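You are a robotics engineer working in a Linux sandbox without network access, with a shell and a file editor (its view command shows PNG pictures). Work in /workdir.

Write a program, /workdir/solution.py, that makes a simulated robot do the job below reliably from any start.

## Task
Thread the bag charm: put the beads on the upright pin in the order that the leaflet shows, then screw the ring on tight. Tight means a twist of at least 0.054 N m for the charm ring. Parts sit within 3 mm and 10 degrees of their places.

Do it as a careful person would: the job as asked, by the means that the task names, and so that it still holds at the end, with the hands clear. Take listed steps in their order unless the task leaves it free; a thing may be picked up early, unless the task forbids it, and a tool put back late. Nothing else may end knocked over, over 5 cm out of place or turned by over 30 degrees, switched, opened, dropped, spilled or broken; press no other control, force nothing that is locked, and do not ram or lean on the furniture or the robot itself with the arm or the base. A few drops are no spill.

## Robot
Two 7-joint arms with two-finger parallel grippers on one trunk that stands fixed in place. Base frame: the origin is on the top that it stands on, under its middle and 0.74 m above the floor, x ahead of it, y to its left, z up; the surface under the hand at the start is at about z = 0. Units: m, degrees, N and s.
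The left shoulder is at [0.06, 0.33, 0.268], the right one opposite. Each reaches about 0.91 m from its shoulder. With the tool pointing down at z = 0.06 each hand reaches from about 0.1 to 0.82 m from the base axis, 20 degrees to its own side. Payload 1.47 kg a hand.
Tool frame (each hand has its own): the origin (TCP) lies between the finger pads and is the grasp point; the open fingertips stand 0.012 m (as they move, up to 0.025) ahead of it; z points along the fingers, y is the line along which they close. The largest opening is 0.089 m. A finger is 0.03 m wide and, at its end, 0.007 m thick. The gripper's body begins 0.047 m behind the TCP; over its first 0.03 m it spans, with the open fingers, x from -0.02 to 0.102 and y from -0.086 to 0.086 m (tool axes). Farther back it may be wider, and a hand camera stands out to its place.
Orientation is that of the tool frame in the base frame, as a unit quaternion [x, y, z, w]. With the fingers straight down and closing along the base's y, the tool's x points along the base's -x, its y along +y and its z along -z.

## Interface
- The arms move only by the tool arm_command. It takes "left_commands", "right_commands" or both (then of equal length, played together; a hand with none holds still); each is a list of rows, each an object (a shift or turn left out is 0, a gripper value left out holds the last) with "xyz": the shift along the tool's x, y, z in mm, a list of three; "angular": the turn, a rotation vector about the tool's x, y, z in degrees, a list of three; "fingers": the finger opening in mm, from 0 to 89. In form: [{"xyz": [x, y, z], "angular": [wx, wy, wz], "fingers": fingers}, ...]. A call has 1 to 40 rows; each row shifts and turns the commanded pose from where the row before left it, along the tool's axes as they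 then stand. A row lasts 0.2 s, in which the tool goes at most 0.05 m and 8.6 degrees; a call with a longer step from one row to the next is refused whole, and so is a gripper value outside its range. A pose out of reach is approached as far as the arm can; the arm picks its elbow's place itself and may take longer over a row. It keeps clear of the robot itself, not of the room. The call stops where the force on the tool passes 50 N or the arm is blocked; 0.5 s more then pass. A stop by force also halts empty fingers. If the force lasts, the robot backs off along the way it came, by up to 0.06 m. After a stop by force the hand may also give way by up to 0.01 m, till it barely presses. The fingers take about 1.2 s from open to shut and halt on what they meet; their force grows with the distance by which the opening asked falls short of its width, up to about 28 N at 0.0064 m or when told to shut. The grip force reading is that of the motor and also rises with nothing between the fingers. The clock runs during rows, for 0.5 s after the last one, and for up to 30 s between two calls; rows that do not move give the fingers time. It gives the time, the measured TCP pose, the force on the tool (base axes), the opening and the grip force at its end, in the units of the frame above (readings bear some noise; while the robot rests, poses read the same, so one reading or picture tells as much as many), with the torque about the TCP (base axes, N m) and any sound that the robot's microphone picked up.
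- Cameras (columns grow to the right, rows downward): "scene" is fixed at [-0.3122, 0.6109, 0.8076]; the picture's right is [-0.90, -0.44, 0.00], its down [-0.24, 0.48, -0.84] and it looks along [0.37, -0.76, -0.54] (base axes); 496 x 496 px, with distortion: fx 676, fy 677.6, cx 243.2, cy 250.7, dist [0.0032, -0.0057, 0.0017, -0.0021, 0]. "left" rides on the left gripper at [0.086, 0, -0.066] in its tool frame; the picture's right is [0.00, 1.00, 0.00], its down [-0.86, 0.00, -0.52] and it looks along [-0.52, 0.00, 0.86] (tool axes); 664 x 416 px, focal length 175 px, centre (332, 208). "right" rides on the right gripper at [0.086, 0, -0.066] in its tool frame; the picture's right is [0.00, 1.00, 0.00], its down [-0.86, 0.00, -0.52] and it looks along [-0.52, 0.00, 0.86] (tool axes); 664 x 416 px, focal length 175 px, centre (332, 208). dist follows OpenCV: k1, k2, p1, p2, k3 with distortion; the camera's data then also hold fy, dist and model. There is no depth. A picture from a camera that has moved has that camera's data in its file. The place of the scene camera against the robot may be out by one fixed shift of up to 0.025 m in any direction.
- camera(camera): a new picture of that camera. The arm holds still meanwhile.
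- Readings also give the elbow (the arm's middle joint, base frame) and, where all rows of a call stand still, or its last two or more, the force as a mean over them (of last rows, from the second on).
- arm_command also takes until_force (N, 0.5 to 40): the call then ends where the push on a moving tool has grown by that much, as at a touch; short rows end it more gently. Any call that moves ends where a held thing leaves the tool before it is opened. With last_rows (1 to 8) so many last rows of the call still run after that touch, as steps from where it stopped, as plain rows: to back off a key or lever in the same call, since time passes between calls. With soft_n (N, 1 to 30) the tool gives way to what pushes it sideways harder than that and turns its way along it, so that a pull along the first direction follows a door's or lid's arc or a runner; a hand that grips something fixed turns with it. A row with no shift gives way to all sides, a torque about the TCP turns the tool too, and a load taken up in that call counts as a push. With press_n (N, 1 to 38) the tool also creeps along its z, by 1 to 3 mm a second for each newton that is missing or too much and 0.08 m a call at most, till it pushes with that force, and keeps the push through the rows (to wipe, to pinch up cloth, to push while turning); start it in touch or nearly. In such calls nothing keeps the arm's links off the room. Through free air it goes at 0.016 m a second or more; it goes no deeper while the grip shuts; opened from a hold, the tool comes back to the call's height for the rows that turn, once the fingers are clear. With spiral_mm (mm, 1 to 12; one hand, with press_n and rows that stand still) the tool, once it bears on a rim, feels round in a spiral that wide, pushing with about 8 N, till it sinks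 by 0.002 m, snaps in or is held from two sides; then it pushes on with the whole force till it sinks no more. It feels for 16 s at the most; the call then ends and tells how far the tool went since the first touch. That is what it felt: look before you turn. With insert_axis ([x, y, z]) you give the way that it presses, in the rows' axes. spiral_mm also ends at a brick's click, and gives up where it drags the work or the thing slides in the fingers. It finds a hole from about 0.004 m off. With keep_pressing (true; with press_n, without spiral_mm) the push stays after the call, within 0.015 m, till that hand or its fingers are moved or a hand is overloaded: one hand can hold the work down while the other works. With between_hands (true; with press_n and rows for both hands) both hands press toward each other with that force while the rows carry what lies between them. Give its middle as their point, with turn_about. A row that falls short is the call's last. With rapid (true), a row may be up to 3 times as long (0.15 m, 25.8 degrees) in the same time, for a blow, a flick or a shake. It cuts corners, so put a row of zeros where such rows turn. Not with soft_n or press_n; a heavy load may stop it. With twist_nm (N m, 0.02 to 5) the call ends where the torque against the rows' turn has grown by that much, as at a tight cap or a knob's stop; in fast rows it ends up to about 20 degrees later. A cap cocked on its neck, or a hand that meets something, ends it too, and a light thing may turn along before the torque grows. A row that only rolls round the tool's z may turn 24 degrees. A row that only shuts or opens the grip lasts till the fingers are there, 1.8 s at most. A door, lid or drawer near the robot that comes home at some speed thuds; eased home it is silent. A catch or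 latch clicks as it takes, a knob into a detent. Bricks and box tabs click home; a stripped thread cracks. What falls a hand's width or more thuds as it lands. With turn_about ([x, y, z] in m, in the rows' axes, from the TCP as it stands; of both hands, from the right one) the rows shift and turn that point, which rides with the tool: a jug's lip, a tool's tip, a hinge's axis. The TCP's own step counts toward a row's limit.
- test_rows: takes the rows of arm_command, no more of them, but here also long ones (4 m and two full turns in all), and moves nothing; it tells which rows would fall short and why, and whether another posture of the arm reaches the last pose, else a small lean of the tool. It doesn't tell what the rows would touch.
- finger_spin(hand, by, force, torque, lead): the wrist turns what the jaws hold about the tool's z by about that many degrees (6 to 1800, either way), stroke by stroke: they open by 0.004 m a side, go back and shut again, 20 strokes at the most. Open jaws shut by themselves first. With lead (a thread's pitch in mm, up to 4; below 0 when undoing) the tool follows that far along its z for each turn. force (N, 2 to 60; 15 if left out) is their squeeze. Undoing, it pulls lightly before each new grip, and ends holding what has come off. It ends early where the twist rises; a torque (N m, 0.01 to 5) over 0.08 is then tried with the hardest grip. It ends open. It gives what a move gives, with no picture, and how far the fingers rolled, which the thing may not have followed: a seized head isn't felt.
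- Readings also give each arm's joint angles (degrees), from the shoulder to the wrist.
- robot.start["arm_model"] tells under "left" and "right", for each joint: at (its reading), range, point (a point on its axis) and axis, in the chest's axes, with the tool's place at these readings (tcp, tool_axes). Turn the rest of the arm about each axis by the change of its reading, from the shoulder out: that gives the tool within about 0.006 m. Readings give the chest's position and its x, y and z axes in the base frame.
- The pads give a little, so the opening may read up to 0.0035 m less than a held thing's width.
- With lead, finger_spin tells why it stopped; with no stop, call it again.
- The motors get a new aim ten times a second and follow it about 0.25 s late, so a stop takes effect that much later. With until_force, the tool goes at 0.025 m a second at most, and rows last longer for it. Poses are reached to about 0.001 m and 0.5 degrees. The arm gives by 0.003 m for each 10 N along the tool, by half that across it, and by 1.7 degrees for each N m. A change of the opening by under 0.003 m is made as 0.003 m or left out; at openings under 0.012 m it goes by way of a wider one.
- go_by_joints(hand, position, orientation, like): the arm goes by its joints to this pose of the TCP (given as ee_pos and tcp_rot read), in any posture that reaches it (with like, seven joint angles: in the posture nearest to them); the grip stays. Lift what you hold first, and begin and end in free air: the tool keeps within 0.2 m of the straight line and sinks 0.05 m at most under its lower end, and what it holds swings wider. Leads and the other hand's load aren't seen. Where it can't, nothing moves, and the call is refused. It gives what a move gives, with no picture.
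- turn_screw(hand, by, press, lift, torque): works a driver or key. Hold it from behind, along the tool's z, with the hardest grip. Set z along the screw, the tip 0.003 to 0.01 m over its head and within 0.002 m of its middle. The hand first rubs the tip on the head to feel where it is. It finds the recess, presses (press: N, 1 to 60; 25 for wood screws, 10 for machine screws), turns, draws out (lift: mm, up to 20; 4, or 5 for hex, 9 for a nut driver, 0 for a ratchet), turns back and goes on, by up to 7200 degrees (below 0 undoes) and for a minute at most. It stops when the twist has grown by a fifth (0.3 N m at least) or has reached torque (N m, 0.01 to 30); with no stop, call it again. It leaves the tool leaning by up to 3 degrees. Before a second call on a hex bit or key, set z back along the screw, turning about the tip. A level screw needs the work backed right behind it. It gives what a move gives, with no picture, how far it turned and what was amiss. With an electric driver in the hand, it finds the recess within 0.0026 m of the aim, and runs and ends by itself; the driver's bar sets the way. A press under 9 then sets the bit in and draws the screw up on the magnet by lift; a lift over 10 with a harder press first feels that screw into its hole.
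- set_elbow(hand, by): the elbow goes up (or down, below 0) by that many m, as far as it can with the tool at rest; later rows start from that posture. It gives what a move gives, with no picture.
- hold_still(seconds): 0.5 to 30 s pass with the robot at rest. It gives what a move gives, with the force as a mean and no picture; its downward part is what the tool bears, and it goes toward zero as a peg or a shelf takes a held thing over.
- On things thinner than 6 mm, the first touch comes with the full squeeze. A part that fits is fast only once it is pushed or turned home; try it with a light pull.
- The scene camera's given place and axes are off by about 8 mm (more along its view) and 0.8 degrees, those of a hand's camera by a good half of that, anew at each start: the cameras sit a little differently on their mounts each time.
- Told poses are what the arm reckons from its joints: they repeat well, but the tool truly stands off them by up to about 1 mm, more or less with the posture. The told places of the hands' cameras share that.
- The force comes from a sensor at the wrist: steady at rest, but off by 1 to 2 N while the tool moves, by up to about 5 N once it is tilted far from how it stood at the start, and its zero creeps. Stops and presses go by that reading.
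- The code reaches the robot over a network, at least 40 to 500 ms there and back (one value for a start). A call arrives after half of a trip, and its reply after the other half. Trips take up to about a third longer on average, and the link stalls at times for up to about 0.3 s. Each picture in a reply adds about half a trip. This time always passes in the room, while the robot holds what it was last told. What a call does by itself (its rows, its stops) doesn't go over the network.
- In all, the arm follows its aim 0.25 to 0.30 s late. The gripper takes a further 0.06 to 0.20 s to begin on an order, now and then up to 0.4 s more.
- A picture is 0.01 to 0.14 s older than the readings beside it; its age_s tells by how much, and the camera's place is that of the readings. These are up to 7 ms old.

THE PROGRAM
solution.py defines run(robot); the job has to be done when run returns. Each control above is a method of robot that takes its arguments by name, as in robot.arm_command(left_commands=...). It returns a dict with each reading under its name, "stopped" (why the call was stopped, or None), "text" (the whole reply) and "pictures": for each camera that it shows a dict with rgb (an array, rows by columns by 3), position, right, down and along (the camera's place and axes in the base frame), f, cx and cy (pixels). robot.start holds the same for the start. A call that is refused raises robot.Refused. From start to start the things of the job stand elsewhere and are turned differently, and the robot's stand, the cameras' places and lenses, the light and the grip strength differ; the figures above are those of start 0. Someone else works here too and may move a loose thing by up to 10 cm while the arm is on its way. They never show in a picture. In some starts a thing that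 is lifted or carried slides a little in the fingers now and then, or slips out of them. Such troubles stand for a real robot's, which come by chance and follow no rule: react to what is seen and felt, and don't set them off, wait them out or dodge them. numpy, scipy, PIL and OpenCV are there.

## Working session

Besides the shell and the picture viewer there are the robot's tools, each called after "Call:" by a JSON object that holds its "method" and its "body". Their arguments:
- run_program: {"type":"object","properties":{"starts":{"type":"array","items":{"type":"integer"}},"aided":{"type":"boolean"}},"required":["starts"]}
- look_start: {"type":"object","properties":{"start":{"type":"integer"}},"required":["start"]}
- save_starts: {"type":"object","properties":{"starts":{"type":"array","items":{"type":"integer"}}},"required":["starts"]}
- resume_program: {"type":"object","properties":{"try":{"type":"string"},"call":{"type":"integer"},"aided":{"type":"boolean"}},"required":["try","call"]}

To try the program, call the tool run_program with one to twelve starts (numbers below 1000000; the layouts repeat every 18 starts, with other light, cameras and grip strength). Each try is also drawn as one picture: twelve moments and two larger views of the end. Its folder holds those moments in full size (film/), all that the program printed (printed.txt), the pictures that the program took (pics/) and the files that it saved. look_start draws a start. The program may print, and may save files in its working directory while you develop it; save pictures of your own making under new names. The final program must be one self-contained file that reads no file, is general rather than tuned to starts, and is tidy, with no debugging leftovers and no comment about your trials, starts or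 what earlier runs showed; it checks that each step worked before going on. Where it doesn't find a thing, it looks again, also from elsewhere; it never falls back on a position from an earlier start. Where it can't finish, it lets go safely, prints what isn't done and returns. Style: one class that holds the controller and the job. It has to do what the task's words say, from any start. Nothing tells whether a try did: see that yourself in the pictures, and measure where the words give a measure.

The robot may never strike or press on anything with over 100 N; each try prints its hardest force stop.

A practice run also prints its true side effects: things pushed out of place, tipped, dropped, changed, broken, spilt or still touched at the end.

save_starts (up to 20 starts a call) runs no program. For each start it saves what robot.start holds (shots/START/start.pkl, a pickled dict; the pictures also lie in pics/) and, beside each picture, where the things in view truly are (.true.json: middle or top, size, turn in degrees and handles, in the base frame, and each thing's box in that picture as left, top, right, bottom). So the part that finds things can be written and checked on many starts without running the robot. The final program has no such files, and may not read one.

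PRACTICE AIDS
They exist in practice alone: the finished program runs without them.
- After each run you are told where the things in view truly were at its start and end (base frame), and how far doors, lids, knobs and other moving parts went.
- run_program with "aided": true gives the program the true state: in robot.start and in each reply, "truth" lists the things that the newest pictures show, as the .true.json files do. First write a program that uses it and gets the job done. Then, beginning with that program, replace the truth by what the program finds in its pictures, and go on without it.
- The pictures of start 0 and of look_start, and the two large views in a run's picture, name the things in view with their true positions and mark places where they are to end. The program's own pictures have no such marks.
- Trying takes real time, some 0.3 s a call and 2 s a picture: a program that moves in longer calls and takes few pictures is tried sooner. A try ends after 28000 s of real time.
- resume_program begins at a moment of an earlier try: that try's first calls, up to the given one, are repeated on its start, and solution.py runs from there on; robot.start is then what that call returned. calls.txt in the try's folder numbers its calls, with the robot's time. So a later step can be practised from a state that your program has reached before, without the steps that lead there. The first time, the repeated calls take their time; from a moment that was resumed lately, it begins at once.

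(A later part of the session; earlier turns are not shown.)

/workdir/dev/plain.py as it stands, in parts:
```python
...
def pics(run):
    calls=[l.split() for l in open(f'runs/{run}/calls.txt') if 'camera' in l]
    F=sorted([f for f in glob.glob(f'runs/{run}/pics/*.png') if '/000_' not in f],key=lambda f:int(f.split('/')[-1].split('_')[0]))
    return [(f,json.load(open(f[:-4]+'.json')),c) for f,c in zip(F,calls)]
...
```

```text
truly, at the end (base frame, m): teal round bead middle [0.177, -0.29, 0.048], turned -70.0 degrees; white round bead middle [0.176, -0.289, 0.062], turned -102.0 degrees; pink square bead middle [0.176, -0.29, 0.075], turned 92.0 degrees; purple round bead middle [0.176, -0.29, 0.089], turned -37.0 degrees; white round bead middle [0.176, -0.29, 0.103], turned -37.0 degrees; red round bead middle [0.176, -0.29, 0.117], turned -129.0 degrees; gold flat bead middle [0.176, -0.29, 0.128], turned -61.0 degrees; charm ring middle [0.176, -0.29, 0.15], turned 72.0 degrees; charm pin middle [0.176, -0.29, 0.073], turned -90.0 degrees; bag charm leaflet middle [0.367, -0.265, 0.133], turned -87.0 degrees; black round bead middle [0.156, -0.19, 0.013], turned -90.0 degrees; yellow square bead middle [0.156, -0.44, 0.013], turned -90.0 degrees; mascara carton middle [0.206, -0.62, 0.009], turned -87.0 degrees; powder compact middle [0.086, -0.62, 0.009], turned -90.0 degrees; pink gift box inner wall middle [0.156, -0.713, 0.002], turned to -0.0 degrees (shut 90.0, open 0.0); pink gift box left front ear middle [0.265, -0.776, 0.002], turned to -0.0 degrees (shut 90.0, open 0.0)
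truly, parts that move: pink gift box right front ear turns from 90 (shut) to 0 (open) degrees: -0 at the start, -0 to -0 on the way, -0 at the end; pink gift box wall top turns from 90 (shut) to 0 (open) degrees: -0 at the start, -0 to -0 on the way, -0 at the end; pink gift box inner wall turns from 90 (shut) to 0 (open) degrees: -0 at the start, -0 to -0 on the way, -0 at the end; pink gift box front wall turns from 90 (shut) to 0 (open) degrees: -0 at the start, -0 to -0 on the way, -0 at the end; pink gift box right side turns from 90 (shut) to 0 (open) degrees: -0 at the start, -0 to -0 on the way, -0 at the end; pink gift box left front ear turns from 90 (shut) to 0 (open) degrees: -0 at the start, -0 to -0 on the way, -0 at the end; pink gift box left side turns from 90 (shut) to 0 (open) degrees: -0 at the start, -0 to -0 on the way, -0 at the end
Done: the beads are on the pin, and the ring bore a twist of 0.12 N m.

start 78: the program ran to its end; ended at 1239 s after 519 calls; force stops 0; side effects: none; picture: runs/050_start78/film.png
truly, at the start (base frame, m): gold flat bead middle [0.19, -0.141, 0.01], turned -55.0 degrees; teal round bead middle [0.12, -0.415, 0.013], turned -101.0 degrees; white round bead middle [0.13, -0.128, 0.013], turned -92.0 degrees; pink square bead middle [0.191, -0.43, 0.013], turned -93.0 degrees; purple round bead middle [0.111, -0.17, 0.013], turned -96.0 degrees; white round bead middle [0.156, -0.39, 0.013], turned -90.0 degrees; red round bead middle [0.206, -0.19, 0.013], turned -90.0 degrees; gold flat bead middle [0.126, -0.452, 0.01], turned -92.0 degrees; charm ring middle [0.197, -0.393, 0.022], turned -99.0 degrees; bag charm leaflet middle [0.382, -0.234, 0.133], turned -106.0 degrees;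 pink gift box right front ear middle [0.047, -0.776, 0.002], turned to -0.0 degrees (shut 90.0, open 0.0); powder compact middle [0.086, -0.62, 0.009], turned -90.0 degrees; pink gift box wall top middle [0.156, -0.743, 0.002], turned to -0.0 degrees (shut 90.0, open 0.0); pink gift box inner wall middle [0.156, -0.713, 0.002], turned to -0.0 degrees (shut 90.0, open 0.0); pink gift box front wall middle [0.156, -0.774, 0.002], turned to -0.0 degrees (shut 90.0, open 0.0); pink gift box right side middle [0.047, -0.868, 0.002], turned to -0.0 degrees (shut 90.0, open 0.0)
truly, at the end (base frame, m): gold flat bead middle [0.176, -0.29, 0.037], turned -48.0 degrees; teal round bead middle [0.176, -0.29, 0.048], turned 61.0 degrees; white round bead middle [0.176, -0.29, 0.062], turned -61.0 degrees; pink square bead middle [0.176, -0.29, 0.075], turned 88.0 degrees; purple round bead middle [0.176, -0.289, 0.089], turned -81.0 degrees; white round bead middle [0.176, -0.29, 0.103], turned 68.0 degrees; red round bead middle [0.176, -0.289, 0.117], turned -72.0 degrees; gold flat bead middle [0.176, -0.29, 0.128], turned 68.0 degrees; charm ring middle [0.176, -0.29, 0.15], turned 85.0 degrees; charm pin middle [0.176, -0.29, 0.073], turned -91.0 degrees; black round bead middle [0.156, -0.19, 0.013], turned -90.0 degrees; bag charm leaflet middle [0.382, -0.234, 0.133], turned -106.0 degrees; yellow square bead middle [0.156, -0.44, 0.013], turned -90.0 degrees; mascara carton middle [0.206, -0.62, 0.009], turned -87.0 degrees; powder compact middle [0.086, -0.62, 0.009], turned -90.0 degrees
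truly, parts that move: pink gift box right front ear turns from 90 (shut) to 0 (open) degrees: -0 at the start, -0 to -0 on the way, -0 at the end; pink gift box wall top turns from 90 (shut) to 0 (open) degrees: -0 at the start, -0 to -0 on the way, -0 at the end; pink gift box inner wall turns from 90 (shut) to 0 (open) degrees: -0 at the start, -0 to -0 on the way, -0 at the end; pink gift box front wall turns from 90 (shut) to 0 (open) degrees: -0 at the start, -0 to -0 on the way, -0 at the end; pink gift box right side turns from 90 (shut) to 0 (open) degrees: -0 at the start, -0 to -0 on the way, -0 at the end; pink gift box left front ear turns from 90 (shut) to 0 (open) degrees: -0 at the start, -0 to -0 on the way, -0 at the end; pink gift box back wall turns from 90 (shut) to 0 (open) degrees: -0 at the start, -0 to -0 on the way, -0 at the end
Done: the beads are on the pin, and the ring bore a twist of 0.15 N m.

start 79: the program ran to its end; ended at 998 s after 458 calls; force stops 0; side effects: none; picture: runs/050_start79/film.png
truly, at the start (base frame, m): gold flat bead middle [0.191, -0.138, 0.01], turned -89.0 degrees; teal round bead middle [0.124, -0.398, 0.013], turned -85.0 degrees; white round bead middle [0.116, -0.154, 0.013], turned -85.0 degrees; pink square bead middle [0.215, -0.44, 0.013], turned -78.0 degrees; purple round bead middle [0.116, -0.193, 0.013], turned -95.0 degrees; white round bead middle [0.161, -0.38, 0.013], turned -99.0 degrees; red round bead middle [0.191, -0.189, 0.013], turned -90.0 degrees; charm ring middle [0.199, -0.381, 0.022], turned -79.0 degrees; bag charm leaflet middle [0.351, -0.198, 0.133], turned -86.0 degrees; pink gift box right front ear middle [0.047, -0.776, 0.002], turned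 to -0.0 degrees (shut 90.0, open 0.0); powder compact middle [0.086, -0.62, 0.009], turned -90.0 degrees; pink gift box wall top middle [0.156, -0.743, 0.002], turned to -0.0 degrees (shut 90.0, open 0.0); pink gift box inner wall middle [0.156, -0.713, 0.002], turned to -0.0 degrees (shut 90.0, open 0.0); pink gift box front wall middle [0.156, -0.774, 0.002], turned to -0.0 degrees (shut 90.0, open 0.0); pink gift box right side middle [0.047, -0.868, 0.002], turned to -0.0 degrees (shut 90.0, open 0.0); mascara carton middle [0.206, -0.62, 0.009], turned -87.0 degrees
truly, at the end (base frame, m): gold flat bead middle [0.177, -0.29, 0.037], turned -86.0 degrees; teal round bead middle [0.176, -0.29, 0.048], turned -84.0 degrees; white round bead middle [0.176, -0.29, 0.062], turned -112.0 degrees; pink square bead middle [0.177, -0.29, 0.075], turned 89.0 degrees; purple round bead middle [0.176, -0.29, 0.089], turned -65.0 degrees; white round bead middle [0.176, -0.29, 0.103], turned -59.0 degrees; red round bead middle [0.177, -0.289, 0.117], turned -136.0 degrees; gold flat bead middle [0.177, -0.29, 0.128], turned -39.0 degrees; charm ring middle [0.176, -0.29, 0.15], turned 81.0 degrees; charm pin middle [0.176, -0.29, 0.073], turned -91.0 degrees; bag charm leaflet middle [0.351, -0.198, 0.133], turned -86.0 degrees; black round bead middle [0.156, -0.19, 0.013], turned -90.0 degrees; yellow square bead middle [0.156, -0.44, 0.013], turned -90.0 degrees; mascara carton middle [0.206, -0.62, 0.009], turned -87.0 degrees; powder compact middle [0.086, -0.62, 0.009], turned -90.0 degrees
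truly, parts that move: pink gift box right front ear turns from 90 (shut) to 0 (open) degrees: -0 at the start, -0 to -0 on the way, -0 at the end; pink gift box wall top turns from 90 (shut) to 0 (open) degrees: -0 at the start, -0 to -0 on the way, -0 at the end; pink gift box inner wall turns from 90 (shut) to 0 (open) degrees: -0 at the start, -0 to -0 on the way, -0 at the end; pink gift box front wall turns from 90 (shut) to 0 (open) degrees: -0 at the start, -0 to -0 on the way, -0 at the end; pink gift box right side turns from 90 (shut) to 0 (open) degrees: -0 at the start, -0 to -0 on the way, -0 at the end; pink gift box left front ear turns from 90 (shut) to 0 (open) degrees: -0 at the start, -0 to -0 on the way, -0 at the end
Done: the beads are on the pin, and the ring bore a twist of 0.12 N m.

start 80: the program ran to its end; ended at 967 s after 441 calls; force stops 0; side effects: none; picture: runs/050_start80/film.png
truly, at the start (base frame, m): gold flat bead middle [0.217, -0.146, 0.01], turned -84.0 degrees; teal round bead middle [0.109, -0.402, 0.013], turned -103.0 degrees; white round bead middle [0.122, -0.137, 0.013], turned -111.0 degrees; pink square bead middle [0.217, -0.453, 0.013], turned -98.0 degrees; purple round bead middle [0.113, -0.185, 0.013], turned -105.0 degrees; white round bead middle [0.153, -0.408, 0.013], turned -81.0 degrees; red round bead middle [0.186, -0.159, 0.013], turned -92.0 degrees; gold flat bead middle [0.117, -0.438, 0.01], turned -86.0 degrees; charm ring middle [0.202, -0.404, 0.022], turned -93.0 degrees; pink gift box right front ear middle [0.047, -0.776, 0.002], turned to -0.0 degrees (shut 90.0, open 0.0); pink gift box wall top middle [0.156, -0.743, 0.002], turned to -0.0 degrees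 (shut 90.0, open 0.0); powder compact middle [0.086, -0.62, 0.009], turned -90.0 degrees; pink gift box inner wall middle [0.156, -0.713, 0.002], turned to -0.0 degrees (shut 90.0, open 0.0); pink gift box front wall middle [0.156, -0.774, 0.002], turned to -0.0 degrees (shut 90.0, open 0.0); pink gift box right side middle [0.047, -0.868, 0.002], turned to -0.0 degrees (shut 90.0, open 0.0); mascara carton middle [0.206, -0.62, 0.009], turned -87.0 degrees
truly, at the end (base frame, m): gold flat bead middle [0.176, -0.29, 0.037], turned -2.0 degrees; teal round bead middle [0.176, -0.29, 0.048], turned -81.0 degrees; white round bead middle [0.176, -0.289, 0.062], turned -88.0 degrees; pink square bead middle [0.176, -0.291, 0.075], turned 0.0 degrees; purple round bead middle [0.176, -0.29, 0.089], turned -84.0 degrees; white round bead middle [0.176, -0.29, 0.103], turned -42.0 degrees; red round bead middle [0.175, -0.29, 0.117], turned -83.0 degrees; gold flat bead middle [0.176, -0.29, 0.128], turned -3.0 degrees; charm ring middle [0.176, -0.29, 0.15], turned -14.0 degrees; charm pin middle [0.176, -0.29, 0.073], turned -91.0 degrees; black round bead middle [0.156, -0.19, 0.013], turned -90.0 degrees; bag charm leaflet middle [0.445, -0.269, 0.133], turned -93.0 degrees; yellow square bead middle [0.156, -0.44, 0.013], turned -90.0 degrees; mascara carton middle [0.206, -0.62, 0.009], turned -87.0 degrees; powder compact middle [0.086, -0.62, 0.009], turned -90.0 degrees
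truly, parts that move: pink gift box right front ear turns from 90 (shut) to 0 (open) degrees: -0 at the start, -0 to -0 on the way, -0 at the end; pink gift box wall top turns from 90 (shut) to 0 (open) degrees: -0 at the start, -0 to -0 on the way, -0 at the end; pink gift box inner wall turns from 90 (shut) to 0 (open) degrees: -0 at the start, -0 to -0 on the way, -0 at the end; pink gift box front wall turns from 90 (shut) to 0 (open) degrees: -0 at the start, -0 to -0 on the way, -0 at the end; pink gift box right side turns from 90 (shut) to 0 (open) degrees: -0 at the start, -0 to -0 on the way, -0 at the end; pink gift box left front ear turns from 90 (shut) to 0 (open) degrees: -0 at the start, -0 to -0 on the way, -0 at the end
Done: the beads are on the pin, and the ring bore a twist of 0.12 N m.

start 81: the program ran to its end; ended at 1023 s after 460 calls; force stops 0; side effects: none; picture: runs/050_start81/film.png
truly, at the start (base frame, m): gold flat bead middle [0.215, -0.152, 0.01], turned -81.0 degrees; teal round bead middle [0.116, -0.406, 0.013], turned -84.0 degrees; white round bead middle [0.129, -0.157, 0.013], turned -87.0 degrees; pink square bead middle [0.213, -0.445, 0.013], turned -98.0 degrees; purple round bead middle [0.108, -0.2, 0.013], turned -89.0 degrees; white round bead middle [0.15, -0.397, 0.013], turned -89.0 degrees; red round bead middle [0.216, -0.199, 0.013], turned -87.0 degrees; gold flat bead middle [0.094, -0.437, 0.01], turned -89.0 degrees; charm ring middle [0.198, -0.387, 0.022], turned -82.0 degrees; bag charm leaflet middle [0.35, -0.26, 0.133], turned -87.0 degrees; pink gift box right front ear middle [0.047, -0.776, 0.002], turned to -0.0 degrees (shut 90.0, open 0.0); powder compact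 middle [0.086, -0.62, 0.009], turned -90.0 degrees; pink gift box wall top middle [0.156, -0.743, 0.002], turned to -0.0 degrees (shut 90.0, open 0.0); pink gift box inner wall middle [0.156, -0.713, 0.002], turned to -0.0 degrees (shut 90.0, open 0.0); pink gift box front wall middle [0.156, -0.774, 0.002], turned to -0.0 degrees (shut 90.0, open 0.0); pink gift box right side middle [0.047, -0.868, 0.002], turned to -0.0 degrees (shut 90.0, open 0.0)
truly, at the end (base frame, m): gold flat bead middle [0.176, -0.29, 0.037], turned -125.0 degrees; teal round bead middle [0.176, -0.29, 0.048], turned -68.0 degrees; white round bead middle [0.176, -0.29, 0.062], turned -79.0 degrees; pink square bead middle [0.176, -0.291, 0.075], turned 92.0 degrees; purple round bead middle [0.176, -0.29, 0.089], turned -89.0 degrees; white round bead middle [0.176, -0.29, 0.103], turned -51.0 degrees; red round bead middle [0.176, -0.29, 0.117], turned -116.0 degrees; gold flat bead middle [0.176, -0.29, 0.128], turned 21.0 degrees; charm ring middle [0.176, -0.29, 0.15], turned 60.0 degrees; charm pin middle [0.176, -0.29, 0.073], turned -91.0 degrees; bag charm leaflet middle [0.35, -0.26, 0.133], turned -87.0 degrees; black round bead middle [0.156, -0.19, 0.013], turned -90.0 degrees; yellow square bead middle [0.156, -0.44, 0.013], turned -90.0 degrees; mascara carton middle [0.206, -0.62, 0.009], turned -87.0 degrees; powder compact middle [0.086, -0.62, 0.009], turned -90.0 degrees; pink gift box inner wall middle [0.156, -0.713, 0.002], turned to -0.0 degrees (shut 90.0, open 0.0)
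truly, parts that move: pink gift box right front ear turns from 90 (shut) to 0 (open) degrees: -0 at the start, -0 to -0 on the way, -0 at the end; pink gift box wall top turns from 90 (shut) to 0 (open) degrees: -0 at the start, -0 to -0 on the way, -0 at the end; pink gift box inner wall turns from 90 (shut) to 0 (open) degrees: -0 at the start, -0 to -0 on the way, -0 at the end; pink gift box front wall turns from 90 (shut) to 0 (open) degrees: -0 at the start, -0 to -0 on the way, -0 at the end; pink gift box right side turns from 90 (shut) to 0 (open) degrees: -0 at the start, -0 to -0 on the way, -0 at the end; pink gift box left front ear turns from 90 (shut) to 0 (open) degrees: -0 at the start, -0 to -0 on the way, -0 at the end
Done: the beads are on the pin, and the ring bore a twist of 0.12 N m.

start 82: the program ran to its end; ended at 1086 s after 476 calls; force stops 0; side effects: none; picture: runs/050_start82/film.png
truly, at the start (base frame, m): gold flat bead middle [0.188, -0.145, 0.01], turned -93.0 degrees; teal round bead middle [0.117, -0.405, 0.013], turned -102.0 degrees; white round bead middle [0.146, -0.134, 0.013], turned -106.0 degrees; pink square bead middle [0.202, -0.423, 0.013], turned -87.0 degrees; purple round bead middle [0.114, -0.18, 0.013], turned -93.0 degrees; white round bead middle [0.168, -0.388, 0.013], turned -122.0 degrees; red round bead middle [0.216, -0.19, 0.013], turned -89.0 degrees; gold flat bead middle [0.124, -0.44, 0.01], turned -97.0 degrees; charm ring middle [0.216, -0.382, 0.022], turned -92.0 degrees; bag charm leaflet middle [0.394, -0.182, 0.133], turned -103.0 degrees; pink gift box right front ear middle [0.047, -0.776, 0.002], turned to -0.0 degrees (shut 90.0, open 0.0); pink gift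 box wall top middle [0.156, -0.743, 0.002], turned to -0.0 degrees (shut 90.0, open 0.0); pink gift box inner wall middle [0.156, -0.713, 0.002], turned to -0.0 degrees (shut 90.0, open 0.0); powder compact middle [0.086, -0.62, 0.009], turned -90.0 degrees; pink gift box front wall middle [0.156, -0.774, 0.002], turned to -0.0 degrees (shut 90.0, open 0.0); pink gift box right side middle [0.047, -0.868, 0.002], turned to -0.0 degrees (shut 90.0, open 0.0)
truly, at the end (base frame, m): gold flat bead middle [0.176, -0.29, 0.037], turned -85.0 degrees; teal round bead middle [0.176, -0.29, 0.048], turned 33.0 degrees; white round bead middle [0.176, -0.29, 0.062], turned -102.0 degrees; pink square bead middle [0.176, -0.29, 0.075], turned 87.0 degrees; purple round bead middle [0.176, -0.29, 0.089], turned -86.0 degrees; white round bead middle [0.176, -0.29, 0.103], turned -124.0 degrees; red round bead middle [0.176, -0.289, 0.117], turned -75.0 degrees; gold flat bead middle [0.176, -0.289, 0.128], turned -3.0 degrees; charm ring middle [0.176, -0.29, 0.15], turned 78.0 degrees; charm pin middle [0.176, -0.29, 0.073], turned -91.0 degrees; black round bead middle [0.156, -0.19, 0.013], turned -90.0 degrees; bag charm leaflet middle [0.394, -0.182, 0.133], turned -103.0 degrees; yellow square bead middle [0.156, -0.44, 0.013], turned -90.0 degrees; mascara carton middle [0.206, -0.62, 0.009], turned -87.0 degrees; powder compact middle [0.086, -0.62, 0.009], turned -90.0 degrees; pink gift box inner wall middle [0.156, -0.713, 0.002], turned to -0.0 degrees (shut 90.0, open 0.0)
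truly, parts that move: pink gift box right front ear turns from 90 (shut) to 0 (open) degrees: -0 at the start, -0 to -0 on the way, -0 at the end; pink gift box wall top turns from 90 (shut) to 0 (open) degrees: -0 at the start, -0 to -0 on the way, -0 at the end; pink gift box inner wall turns from 90 (shut) to 0 (open) degrees: -0 at the start, -0 to -0 on the way, -0 at the end; pink gift box front wall turns from 90 (shut) to 0 (open) degrees: -0 at the start, -0 to -0 on the way, -0 at the end; pink gift box right side turns from 90 (shut) to 0 (open) degrees: -0 at the start, -0 to -0 on the way, -0 at the end; pink gift box left front ear turns from 90 (shut) to 0 (open) degrees: -0 at the start, -0 to -0 on the way, -0 at the end
Done: the beads are on the pin, and the ring bore a twist of 0.24 N m.

start 83: the program ran to its end; ended at 1195 s after 473 calls; force stops 0; side effects: none; picture: runs/050_start83/film.png
truly, at the start (base frame, m): gold flat bead middle [0.198, -0.158, 0.01], turned -74.0 degrees; teal round bead middle [0.113, -0.396, 0.013], turned -88.0 degrees; white round bead middle [0.14, -0.14, 0.013], turned -99.0 degrees; pink square bead middle [0.206, -0.44, 0.013], turned -90.0 degrees; purple round bead middle [0.104, -0.202, 0.013], turned -88.0 degrees; white round bead middle [0.153, -0.379, 0.013], turned -96.0 degrees; red round bead middle [0.188, -0.193, 0.013], turned -92.0 degrees; gold flat bead middle [0.113, -0.431, 0.01], turned -107.0 degrees; charm ring middle [0.206, -0.399, 0.022], turned -101.0 degrees; bag charm leaflet middle [0.383, -0.237, 0.133], turned -106.0 degrees; pink gift box right front ear middle [0.047, -0.776, 0.002], turned to -0.0 degrees (shut 90.0, open 0.0); pink gift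 box wall top middle [0.156, -0.743, 0.002], turned to -0.0 degrees (shut 90.0, open 0.0); powder compact middle [0.086, -0.62, 0.009], turned -90.0 degrees; pink gift box inner wall middle [0.156, -0.713, 0.002], turned to -0.0 degrees (shut 90.0, open 0.0); pink gift box front wall middle [0.156, -0.774, 0.002], turned to -0.0 degrees (shut 90.0, open 0.0); pink gift box right side middle [0.047, -0.868, 0.002], turned to -0.0 degrees (shut 90.0, open 0.0)
truly, at the end (base frame, m): gold flat bead middle [0.176, -0.29, 0.037], turned -81.0 degrees; teal round bead middle [0.176, -0.29, 0.048], turned 63.0 degrees; white round bead middle [0.176, -0.29, 0.062], turned -75.0 degrees; pink square bead middle [0.176, -0.29, 0.075], turned 89.0 degrees; purple round bead middle [0.176, -0.29, 0.089], turned -80.0 degrees; white round bead middle [0.176, -0.289, 0.103], turned 19.0 degrees; red round bead middle [0.176, -0.29, 0.117], turned -66.0 degrees; gold flat bead middle [0.176, -0.29, 0.128], turned -53.0 degrees; charm ring middle [0.176, -0.29, 0.15], turned 78.0 degrees; charm pin middle [0.176, -0.29, 0.073], turned -91.0 degrees; black round bead middle [0.156, -0.19, 0.013], turned -90.0 degrees; bag charm leaflet middle [0.383, -0.237, 0.133], turned -106.0 degrees; yellow square bead middle [0.156, -0.44, 0.013], turned -90.0 degrees; mascara carton middle [0.206, -0.62, 0.009], turned -87.0 degrees; pink gift box left front ear middle [0.265, -0.776, 0.002], turned to -0.0 degrees (shut 90.0, open 0.0); gift box leaflet middle [0.475, -0.91, 0.133], turned -90.0 degrees
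truly, parts that move: pink gift box right front ear turns from 90 (shut) to 0 (open) degrees: -0 at the start, -0 to -0 on the way, -0 at the end; pink gift box wall top turns from 90 (shut) to 0 (open) degrees: -0 at the start, -0 to -0 on the way, -0 at the end; pink gift box inner wall turns from 90 (shut) to 0 (open) degrees: -0 at the start, -0 to -0 on the way, -0 at the end; pink gift box front wall turns from 90 (shut) to 0 (open) degrees: -0 at the start, -0 to -0 on the way, -0 at the end; pink gift box right side turns from 90 (shut) to 0 (open) degrees: -0 at the start, -0 to -0 on the way, -0 at the end; pink gift box left front ear turns from 90 (shut) to 0 (open) degrees: -0 at the start, -0 to -0 on the way, -0 at the end
Done: the beads are on the pin, and the ring bore a twist of 0.18 N m.

start 84: the program ran to its end; ended at 1390 s after 539 calls; force stops 0; side effects: none; picture: runs/050_start84/film.png
truly, at the start (base frame, m): gold flat bead middle [0.198, -0.157, 0.01], turned -104.0 degrees; teal round bead middle [0.112, -0.401, 0.013], turned -98.0 degrees; white round bead middle [0.139, -0.149, 0.013], turned -107.0 degrees; pink square bead middle [0.187, -0.439, 0.013], turned -96.0 degrees; purple round bead middle [0.097, -0.199, 0.013], turned -77.0 degrees; white round bead middle [0.148, -0.387, 0.013], turned -103.0 degrees; red round bead middle [0.205, -0.19, 0.013], turned -92.0 degrees; gold flat bead middle [0.126, -0.441, 0.01], turned -73.0 degrees; charm ring middle [0.197, -0.393, 0.022], turned -86.0 degrees; bag charm leaflet middle [0.453, -0.265, 0.133], turned -83.0 degrees; pink gift box right front ear middle [0.047, -0.776, 0.002], turned to -0.0 degrees (shut 90.0, open 0.0); black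 round bead middle [0.156, -0.19, 0.013], turned -90.0 degrees; powder compact middle [0.086, -0.62, 0.009], turned -90.0 degrees; pink gift box wall top middle [0.156, -0.743, 0.002], turned to -0.0 degrees (shut 90.0, open 0.0); pink gift box inner wall middle [0.156, -0.713, 0.002], turned to -0.0 degrees (shut 90.0, open 0.0); pink gift box front wall middle [0.156, -0.774, 0.002], turned to -0.0 degrees (shut 90.0, open 0.0)
truly, at the end (base frame, m): gold flat bead middle [0.176, -0.289, 0.037], turned -128.0 degrees; teal round bead middle [0.176, -0.29, 0.048], turned -66.0 degrees; white round bead middle [0.176, -0.29, 0.062], turned -82.0 degrees; pink square bead middle [0.176, -0.291, 0.075], turned -1.0 degrees; purple round bead middle [0.177, -0.29, 0.089], turned -51.0 degrees; white round bead middle [0.176, -0.29, 0.103], turned -24.0 degrees; red round bead middle [0.176, -0.289, 0.117], turned 111.0 degrees; gold flat bead middle [0.176, -0.289, 0.128], turned -4.0 degrees; charm ring middle [0.176, -0.29, 0.15], turned -11.0 degrees; charm pin middle [0.176, -0.29, 0.073], turned -91.0 degrees; black round bead middle [0.156, -0.19, 0.013], turned -90.0 degrees; yellow square bead middle [0.156, -0.44, 0.013], turned -90.0 degrees; bag charm leaflet middle [0.453, -0.265, 0.133], turned -83.0 degrees; mascara carton middle [0.206, -0.62, 0.009], turned -87.0 degrees; powder compact middle [0.086, -0.62, 0.009], turned -90.0 degrees
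truly, parts that move: pink gift box right front ear turns from 90 (shut) to 0 (open) degrees: -0 at the start, -0 to -0 on the way, -0 at the end; pink gift box wall top turns from 90 (shut) to 0 (open) degrees: -0 at the start, -0 to -0 on the way, -0 at the end; pink gift box inner wall turns from 90 (shut) to 0 (open) degrees: -0 at the start, -0 to -0 on the way, -0 at the end; pink gift box front wall turns from 90 (shut) to 0 (open) degrees: -0 at the start, -0 to -0 on the way, -0 at the end; pink gift box right side turns from 90 (shut) to 0 (open) degrees: -0 at the start, -0 to -0 on the way, -0 at the end; pink gift box left front ear turns from 90 (shut) to 0 (open) degrees: -0 at the start, -0 to -0 on the way, -0 at the end
Done: the beads are on the pin, and the ring bore a twist of 0.19 N m.

start 85: the program ran to its end; ended at 1813 s after 673 calls; force stops 0; side effects: none; picture: runs/050_start85/film.png
truly, at the start (base frame, m): gold flat bead middle [0.382, 0.221, 0.01], turned 45.0 degrees; teal round bead middle [0.62, 0.342, 0.013], turned 50.0 degrees; white round bead middle [0.424, 0.22, 0.013], turned 38.0 degrees; pink square bead middle [0.578, 0.461, 0.013], turned 45.0 degrees; purple round bead middle [0.465, 0.205, 0.013], turned 37.0 degrees; white round bead middle [0.584, 0.376, 0.013], turned 51.0 degrees; red round bead middle [0.396, 0.266, 0.013], turned 46.0 degrees; gold flat bead middle [0.651, 0.377, 0.01], turned 27.0 degrees; charm ring middle [0.567, 0.421, 0.022], turned 51.0 degrees; bag charm leaflet middle [0.292, 0.514, 0.133], turned 38.0 degrees; charm pin middle [0.504, 0.33, 0.073], turned 45.0 degrees; yellow square bead middle [0.624, 0.422, 0.013], turned 45.0 degrees; black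 round bead middle [0.448, 0.245, 0.013], turned 45.0 degrees; nail buffer block middle [0.338, -0.083, 0.045], turned 45.0 degrees; mascara carton middle [0.716, 0.585, 0.009], turned 48.0 degrees
truly, at the end (base frame, m): gold flat bead middle [0.504, 0.331, 0.037], turned 47.0 degrees; teal round bead middle [0.505, 0.33, 0.048], turned 75.0 degrees; white round bead middle [0.505, 0.33, 0.103], turned -103.0 degrees; pink square bead middle [0.504, 0.33, 0.075], turned 44.0 degrees; purple round bead middle [0.505, 0.33, 0.089], turned 50.0 degrees; white round bead middle [0.505, 0.33, 0.062], turned 50.0 degrees; red round bead middle [0.505, 0.33, 0.117], turned 38.0 degrees; gold flat bead middle [0.504, 0.33, 0.128], turned 37.0 degrees; charm ring middle [0.504, 0.33, 0.15], turned 84.0 degrees; charm pin middle [0.504, 0.33, 0.073], turned 44.0 degrees; black round bead middle [0.448, 0.246, 0.013], turned 46.0 degrees; yellow square bead middle [0.624, 0.423, 0.013], turned 43.0 degrees; bag charm leaflet middle [0.292, 0.514, 0.133], turned 38.0 degrees; nail buffer block middle [0.338, -0.083, 0.045], turned 45.0 degrees; mascara carton middle [0.716, 0.585, 0.009], turned 48.0 degrees; pink polish bottle middle [0.288, -0.132, 0.035], turned 45.0 degrees
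truly, parts that move: pink gift box inner wall turns from 90 (shut) to 0 (open) degrees: -0 at the start, -0 to -0 on the way, -0 at the end; pink gift box wall top turns from 90 (shut) to 0 (open) degrees: -0 at the start, -0 to -0 on the way, -0 at the end; pink gift box front wall turns from 90 (shut) to 0 (open) degrees: -0 at the start, -0 to -0 on the way, -0 at the end; pink gift box left front ear turns from 90 (shut) to 0 (open) degrees: -0 at the start, -0 to -0 on the way, -0 at the end; pink gift box right front ear turns from 90 (shut) to 0 (open) degrees: -0 at the start, -0 to -0 on the way, -0 at the end
Done: the beads are on the pin, and the ring bore a twist of 0.13 N m.
```

```bash
cd /workdir && cat dev/plain.py; for n in 74 75 76 77 78 79 80 81 82 83 84 85; do d=runs/050_start$n; echo "$n cams $(grep -c camera $d/calls.txt) $(ls $d | tr '\n' ' ') :: $(grep -v -E '^[0-9]+ [0-9.]+ s (camera|arm_command|go_by_joints)$' $d/calls.txt | cut -c1-120 | head -8 | tr '\n' '|')"; done
```

```text
import sys,json,glob,cv2,numpy as np,re
# plain.py RUN first last out [cols] : the program's pictures, with the call they belong to
def pics(run):
    calls=[l.split() for l in open(f'runs/{run}/calls.txt') if 'camera' in l]
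    F=sorted([f for f in glob.glob(f'runs/{run}/pics/*.png') if '/000_' not in f],key=lambda f:int(f.split('/')[-1].split('_')[0]))
    return [(f,json.load(open(f[:-4]+'.json')),c) for f,c in zip(F,calls)]
if __name__=='__main__':
    run,a,b,out=sys.argv[1],int(sys.argv[2]),int(sys.argv[3]),sys.argv[4]; cols=int(sys.argv[5]) if len(sys.argv)>5 else 6
    ims=[]
    for i,(f,j,c) in list(enumerate(pics(run)))[a:b]:
        im=cv2.imread(f)[10:310,182:482]; im=cv2.resize(im,(1500//cols,1500//cols),interpolation=cv2.INTER_AREA if cols>5 else cv2.INTER_CUBIC)
        cv2.putText(im,'%d c%s t%s %s'%(i,c[0],c[1].split('.')[0],f.split('_')[-1][0]),(3,14),0,0.5,(0,0,255),2); ims.append(im)
        print(i,c[:2],f.split('/')[-1],j['position'],j['along'])
    while len(ims)%cols: ims.append(ims[0]*0)
    cv2.imwrite(out,np.vstack([np.hstack(ims[i:i+cols]) for i in range(0,len(ims),cols)]))
74 cams 34 calls.txt film film.png pics printed.txt solution.py  :: 
75 cams 35 calls.txt film film.png pics printed.txt solution.py  :: 
76 cams 30 calls.txt film film.png pics printed.txt solution.py  :: 
77 cams 32 calls.txt film film.png pics printed.txt solution.py  :: 
78 cams 40 calls.txt film film.png pics printed.txt solution.py  :: 
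79 cams 30 calls.txt film film.png pics printed.txt solution.py  :: 
80 cams 30 calls.txt film film.png pics printed.txt solution.py  :: 
81 cams 32 calls.txt film film.png pics printed.txt solution.py  :: 
82 cams 32 calls.txt film film.png pics printed.txt solution.py  :: 
83 cams 31 calls.txt film film.png pics printed.txt solution.py  :: 
84 cams 37 calls.txt film film.png pics printed.txt solution.py  :: 
85 cams 57 calls.txt film film.png pics printed.txt solution.py  :: 
```

View /workdir/runs/050_start85/film.png

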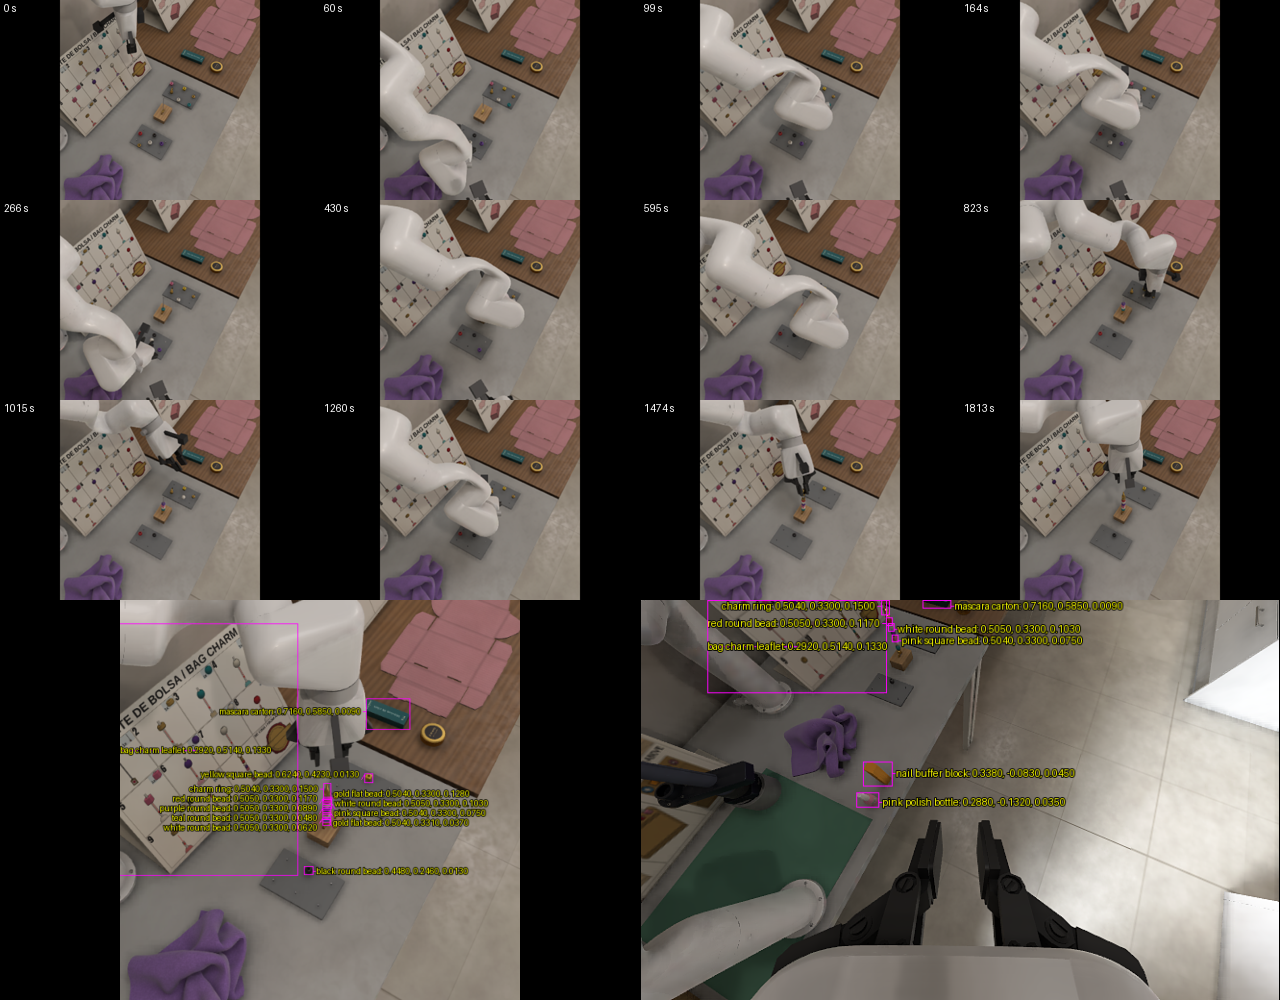

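```bash
cd /workdir && python dev/plain.py 050_start85 0 60 /tmp/m85.png 10 >/dev/null; python dev/plain.py 050_start78 0 60 /tmp/m78.png 10 >/dev/null; python dev/plain.py 050_start84 0 60 /tmp/m84.png 10 >/dev/null; python dev/plain.py 050_start75 0 60 /tmp/m75.png 10 >/dev/null
python - <<'E'
import sys; sys.path.insert(0,'dev')
from plain import *
for n in range(74,86):
    pin=np.array([0.504,0.33] if n%18 in(1,13) else [0.176,-0.29]); s=''
    for f,j,c in pics('050_start%d'%n):
        p=np.array(j['position']); d=np.linalg.norm(p[:2]-pin)
        s+='s' if d<0.075 and 0.22<p[2]<0.25 else 'p' if p[2]<0.2 else 'L'
    print(n,s)
E
```

```text
74 LLLpsspsspssppLppsspsspsspsspsspss
75 LLLpsspsspsspsssspsspsspsspsspsspss
76 LLLpsspsspsspsspsspsspsspsspss
77 LLLpssppsspsspsspsspssppsspsspss
78 LLLpsspsspsspsspsspsspppppLsLsppsspsspss
79 LLLpsspsspsspsspsspsspsspsspss
80 LLLpsspsspsspsspsspsspsspsspss
81 LLLpsssspsspsspsspsspsspsspsspss
82 LLLpsspsspppsspsspsspsspsspsspss
83 LLLpssppsspsspsspsspsspsspsspss
84 LLLpsspsspssppsspsspsspLLppppsspsspss
85 LLLpsspsspLpppppsspsspsspppppppppppppppppppLLpsspsspsspss
```

View /tmp/m85.png

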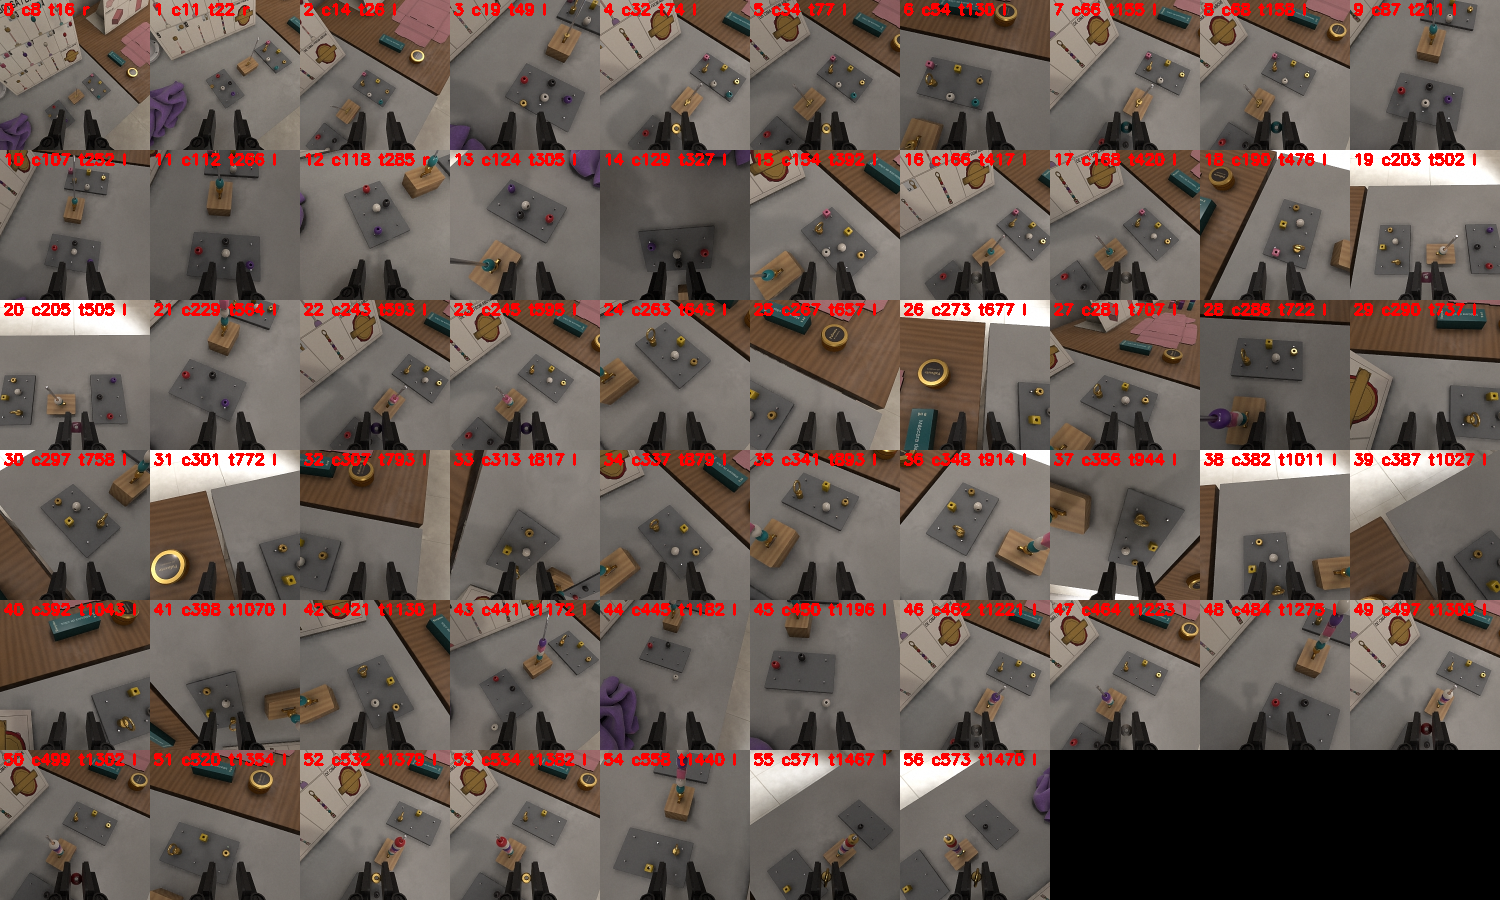

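```bash
cd /workdir && python - <<'E'
import sys; sys.path.insert(0,'dev')
from plain import *
sel={74:range(11,18),75:range(11,17),77:list(range(5,9))+list(range(21,25)),78:range(20,32),81:range(3,9),82:range(8,13),83:range(5,9),84:list(range(11,15))+list(range(21,30))}
ims=[]
for n,r in sel.items():
    P=pics('050_start%d'%n)
    for i in r:
        f,j,c=P[i]; im=cv2.resize(cv2.imread(f)[10:310,182:482],(176,176),interpolation=cv2.INTER_AREA); cv2.putText(im,'%d:%d c%s'%(n,i,c[0]),(3,14),0,0.5,(0,0,255),2); ims.append(im)
while len(ims)%9: ims.append(ims[0]*0)
cv2.imwrite('/tmp/m.png',np.vstack([np.hstack(ims[i:i+9]) for i in range(0,len(ims),9)]))
E
```

```text
(no output)
```

View /tmp/m.png

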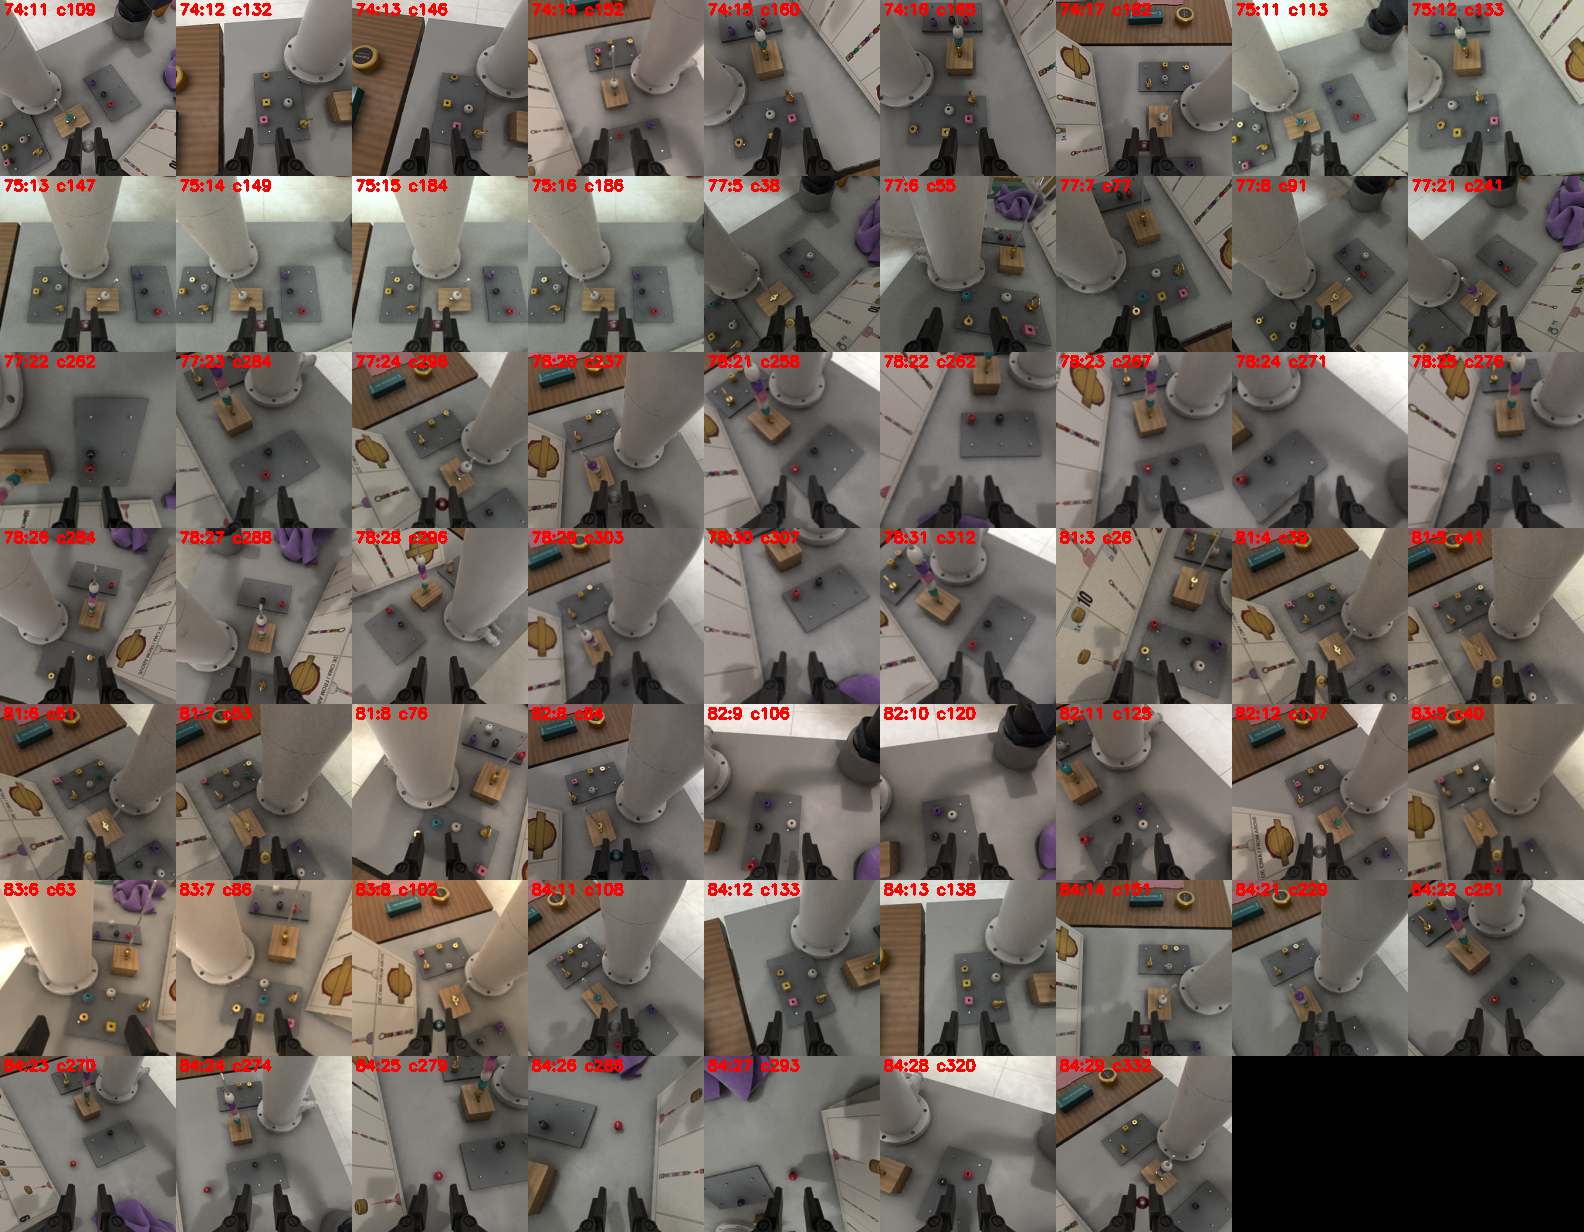

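```bash
cd /workdir && cat dev/plainsee.py; cat dev/spot.py; sed -n 128,170p runs/050_start74/calls.txt | tr '\n' ';'; echo; sed -n 104,126p runs/050_start82/calls.txt | tr '\n' ';'
```

```text
import sys; sys.path.insert(0,'dev')
from lib import *
from plain import pics
def plain_job(n):
    j=CharmThreader(R0(n)); j.station=station0(n).astype(float); return j
def plain_view(j,f,c):
    hand=f.split('_')[-1][:-4]; s=j.robot.start; p0=s['pictures'][hand]
    tool0=Rotation.from_quat(s[hand+'_tcp_rot']).as_matrix(); A0=np.column_stack([p0[k] for k in('right','down','along')]); A=np.column_stack([c[k] for k in('right','down','along')])
    tool=Rotation.from_matrix(A@A0.T@tool0).as_matrix(); place=np.array(c['position'])-tool@((np.array(p0['position'])-s[hand+'_ee_pos'])@tool0)
    j.now=dict(s); j.hand=hand
    n,path=j.postures(hand,[dict(poses=[(place,tool)])]); el=j.forward(hand,path[:,0])['point'][:,3,2]
    j.now.update({hand+'_ee_pos':place,hand+'_tcp_rot':Rotation.from_matrix(tool).as_quat(),hand+'_joint angles':path[el.argmax(),0],hand+'_grip_width':0.026})
    o=OTHER[hand]; q=np.array(s[o+'_joint angles']); q[0]=-90 if o=='left' else q[0]; j.now[o+'_joint angles']=q
    return j.develop(dict(c,position=np.array(c['position']),rgb=cv2.imread(f)[...,::-1]),hand)
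if __name__=='__main__':
    j=plain_job(72); P=np.array([0.165,0.0,0])
    for i,(f,c,call) in list(enumerate(pics('039_start72')))[int(sys.argv[1]):int(sys.argv[2])]:
        if np.linalg.norm((P-c['position'])[:2])>0.25: print(i,call[0],'far'); continue
        v=plain_view(j,f,c); F=j.find_parts(v,v['position']+0.06*j.level(j.heading()))
        print(i,call[0],v['position'],[(p['kind'],p['at'].round(4).tolist(),int(p['tilt']),round(float(p['likeness']),2),bool(p['sure'])) for p in F if p['at'][1]>-0.11])
import sys; sys.path.insert(0,'dev')
from plain import *
# spot.py RUN first x y z n : crops round a place
run,first=sys.argv[1],int(sys.argv[2]); P=np.array(sys.argv[3:6],float); ims=[]
for i,(f,j,c) in list(enumerate(pics(run)))[first:]:
    d=P-j['position']; s=np.array([d@j[k] for k in('right','down','along')])
    if s[2]<0.03 or np.linalg.norm(d)>0.36: continue
    u,v=(j['f']*s[:2]/s[2]+[j['cx'],j['cy']]).astype(int)
    if not(50<u<614 and 50<v<366): continue
    im=cv2.resize(cv2.imread(f)[v-50:v+50,u-50:u+50],(200,200),interpolation=cv2.INTER_CUBIC); cv2.circle(im,(100,100),26,(0,255,0),1)
    cv2.putText(im,'%d c%s'%(i,c[0]),(3,14),0,0.5,(0,0,255),2); ims.append(im)
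ims=ims[:int(sys.argv[6])]
while len(ims)%7: ims.append(ims[0]*0)
cv2.imwrite(sys.argv[7],np.vstack([np.hstack(ims[i:i+7]) for i in range(0,len(ims),7)]))
128 255.3 s go_by_joints;129 257.2 s go_by_joints;130 258.1 s arm_command;131 264.3 s arm_command;132 264.4 s camera;133 266.8 s arm_command;134 268.9 s arm_command;135 271.8 s arm_command;136 272.9 s arm_command;137 274.4 s arm_command;138 275.8 s arm_command;139 277.0 s arm_command;140 279.1 s arm_command;141 280.9 s arm_command;142 282.9 s arm_command;143 285.0 s go_by_joints;144 285.9 s arm_command;145 292.2 s arm_command;146 292.3 s camera;147 295.9 s arm_command;148 298.5 s go_by_joints;149 300.3 s go_by_joints;150 301.7 s go_by_joints;151 305.6 s arm_command;152 305.6 s camera;153 307.4 s arm_command;154 311.6 s go_by_joints;155 313.7 s go_by_joints;156 315.8 s go_by_joints;157 317.9 s go_by_joints;158 318.7 s arm_command;159 325.0 s arm_command;160 325.0 s camera;161 328.5 s arm_command;162 330.6 s go_by_joints;163 331.4 s arm_command;164 337.6 s arm_command;165 337.7 s camera;166 339.7 s arm_command;167 341.7 s arm_command;168 344.5 s arm_command;169 345.5 s arm_command;170 347.2 s arm_command;
104 219.3 s arm_command;105 225.6 s arm_command;106 225.8 s camera;107 227.6 s arm_command;108 229.8 s arm_command;109 232.7 s arm_command;110 234.1 s arm_command;111 235.6 s arm_command;112 236.9 s arm_command;113 238.5 s arm_command;114 240.6 s arm_command;115 242.5 s arm_command;116 244.7 s arm_command;117 247.5 s go_by_joints;118 248.6 s arm_command;119 254.9 s arm_command;120 255.1 s camera;121 258.3 s arm_command;122 261.7 s go_by_joints;123 262.6 s arm_command;124 268.9 s arm_command;125 269.1 s camera;126 270.9 s arm_command;
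```

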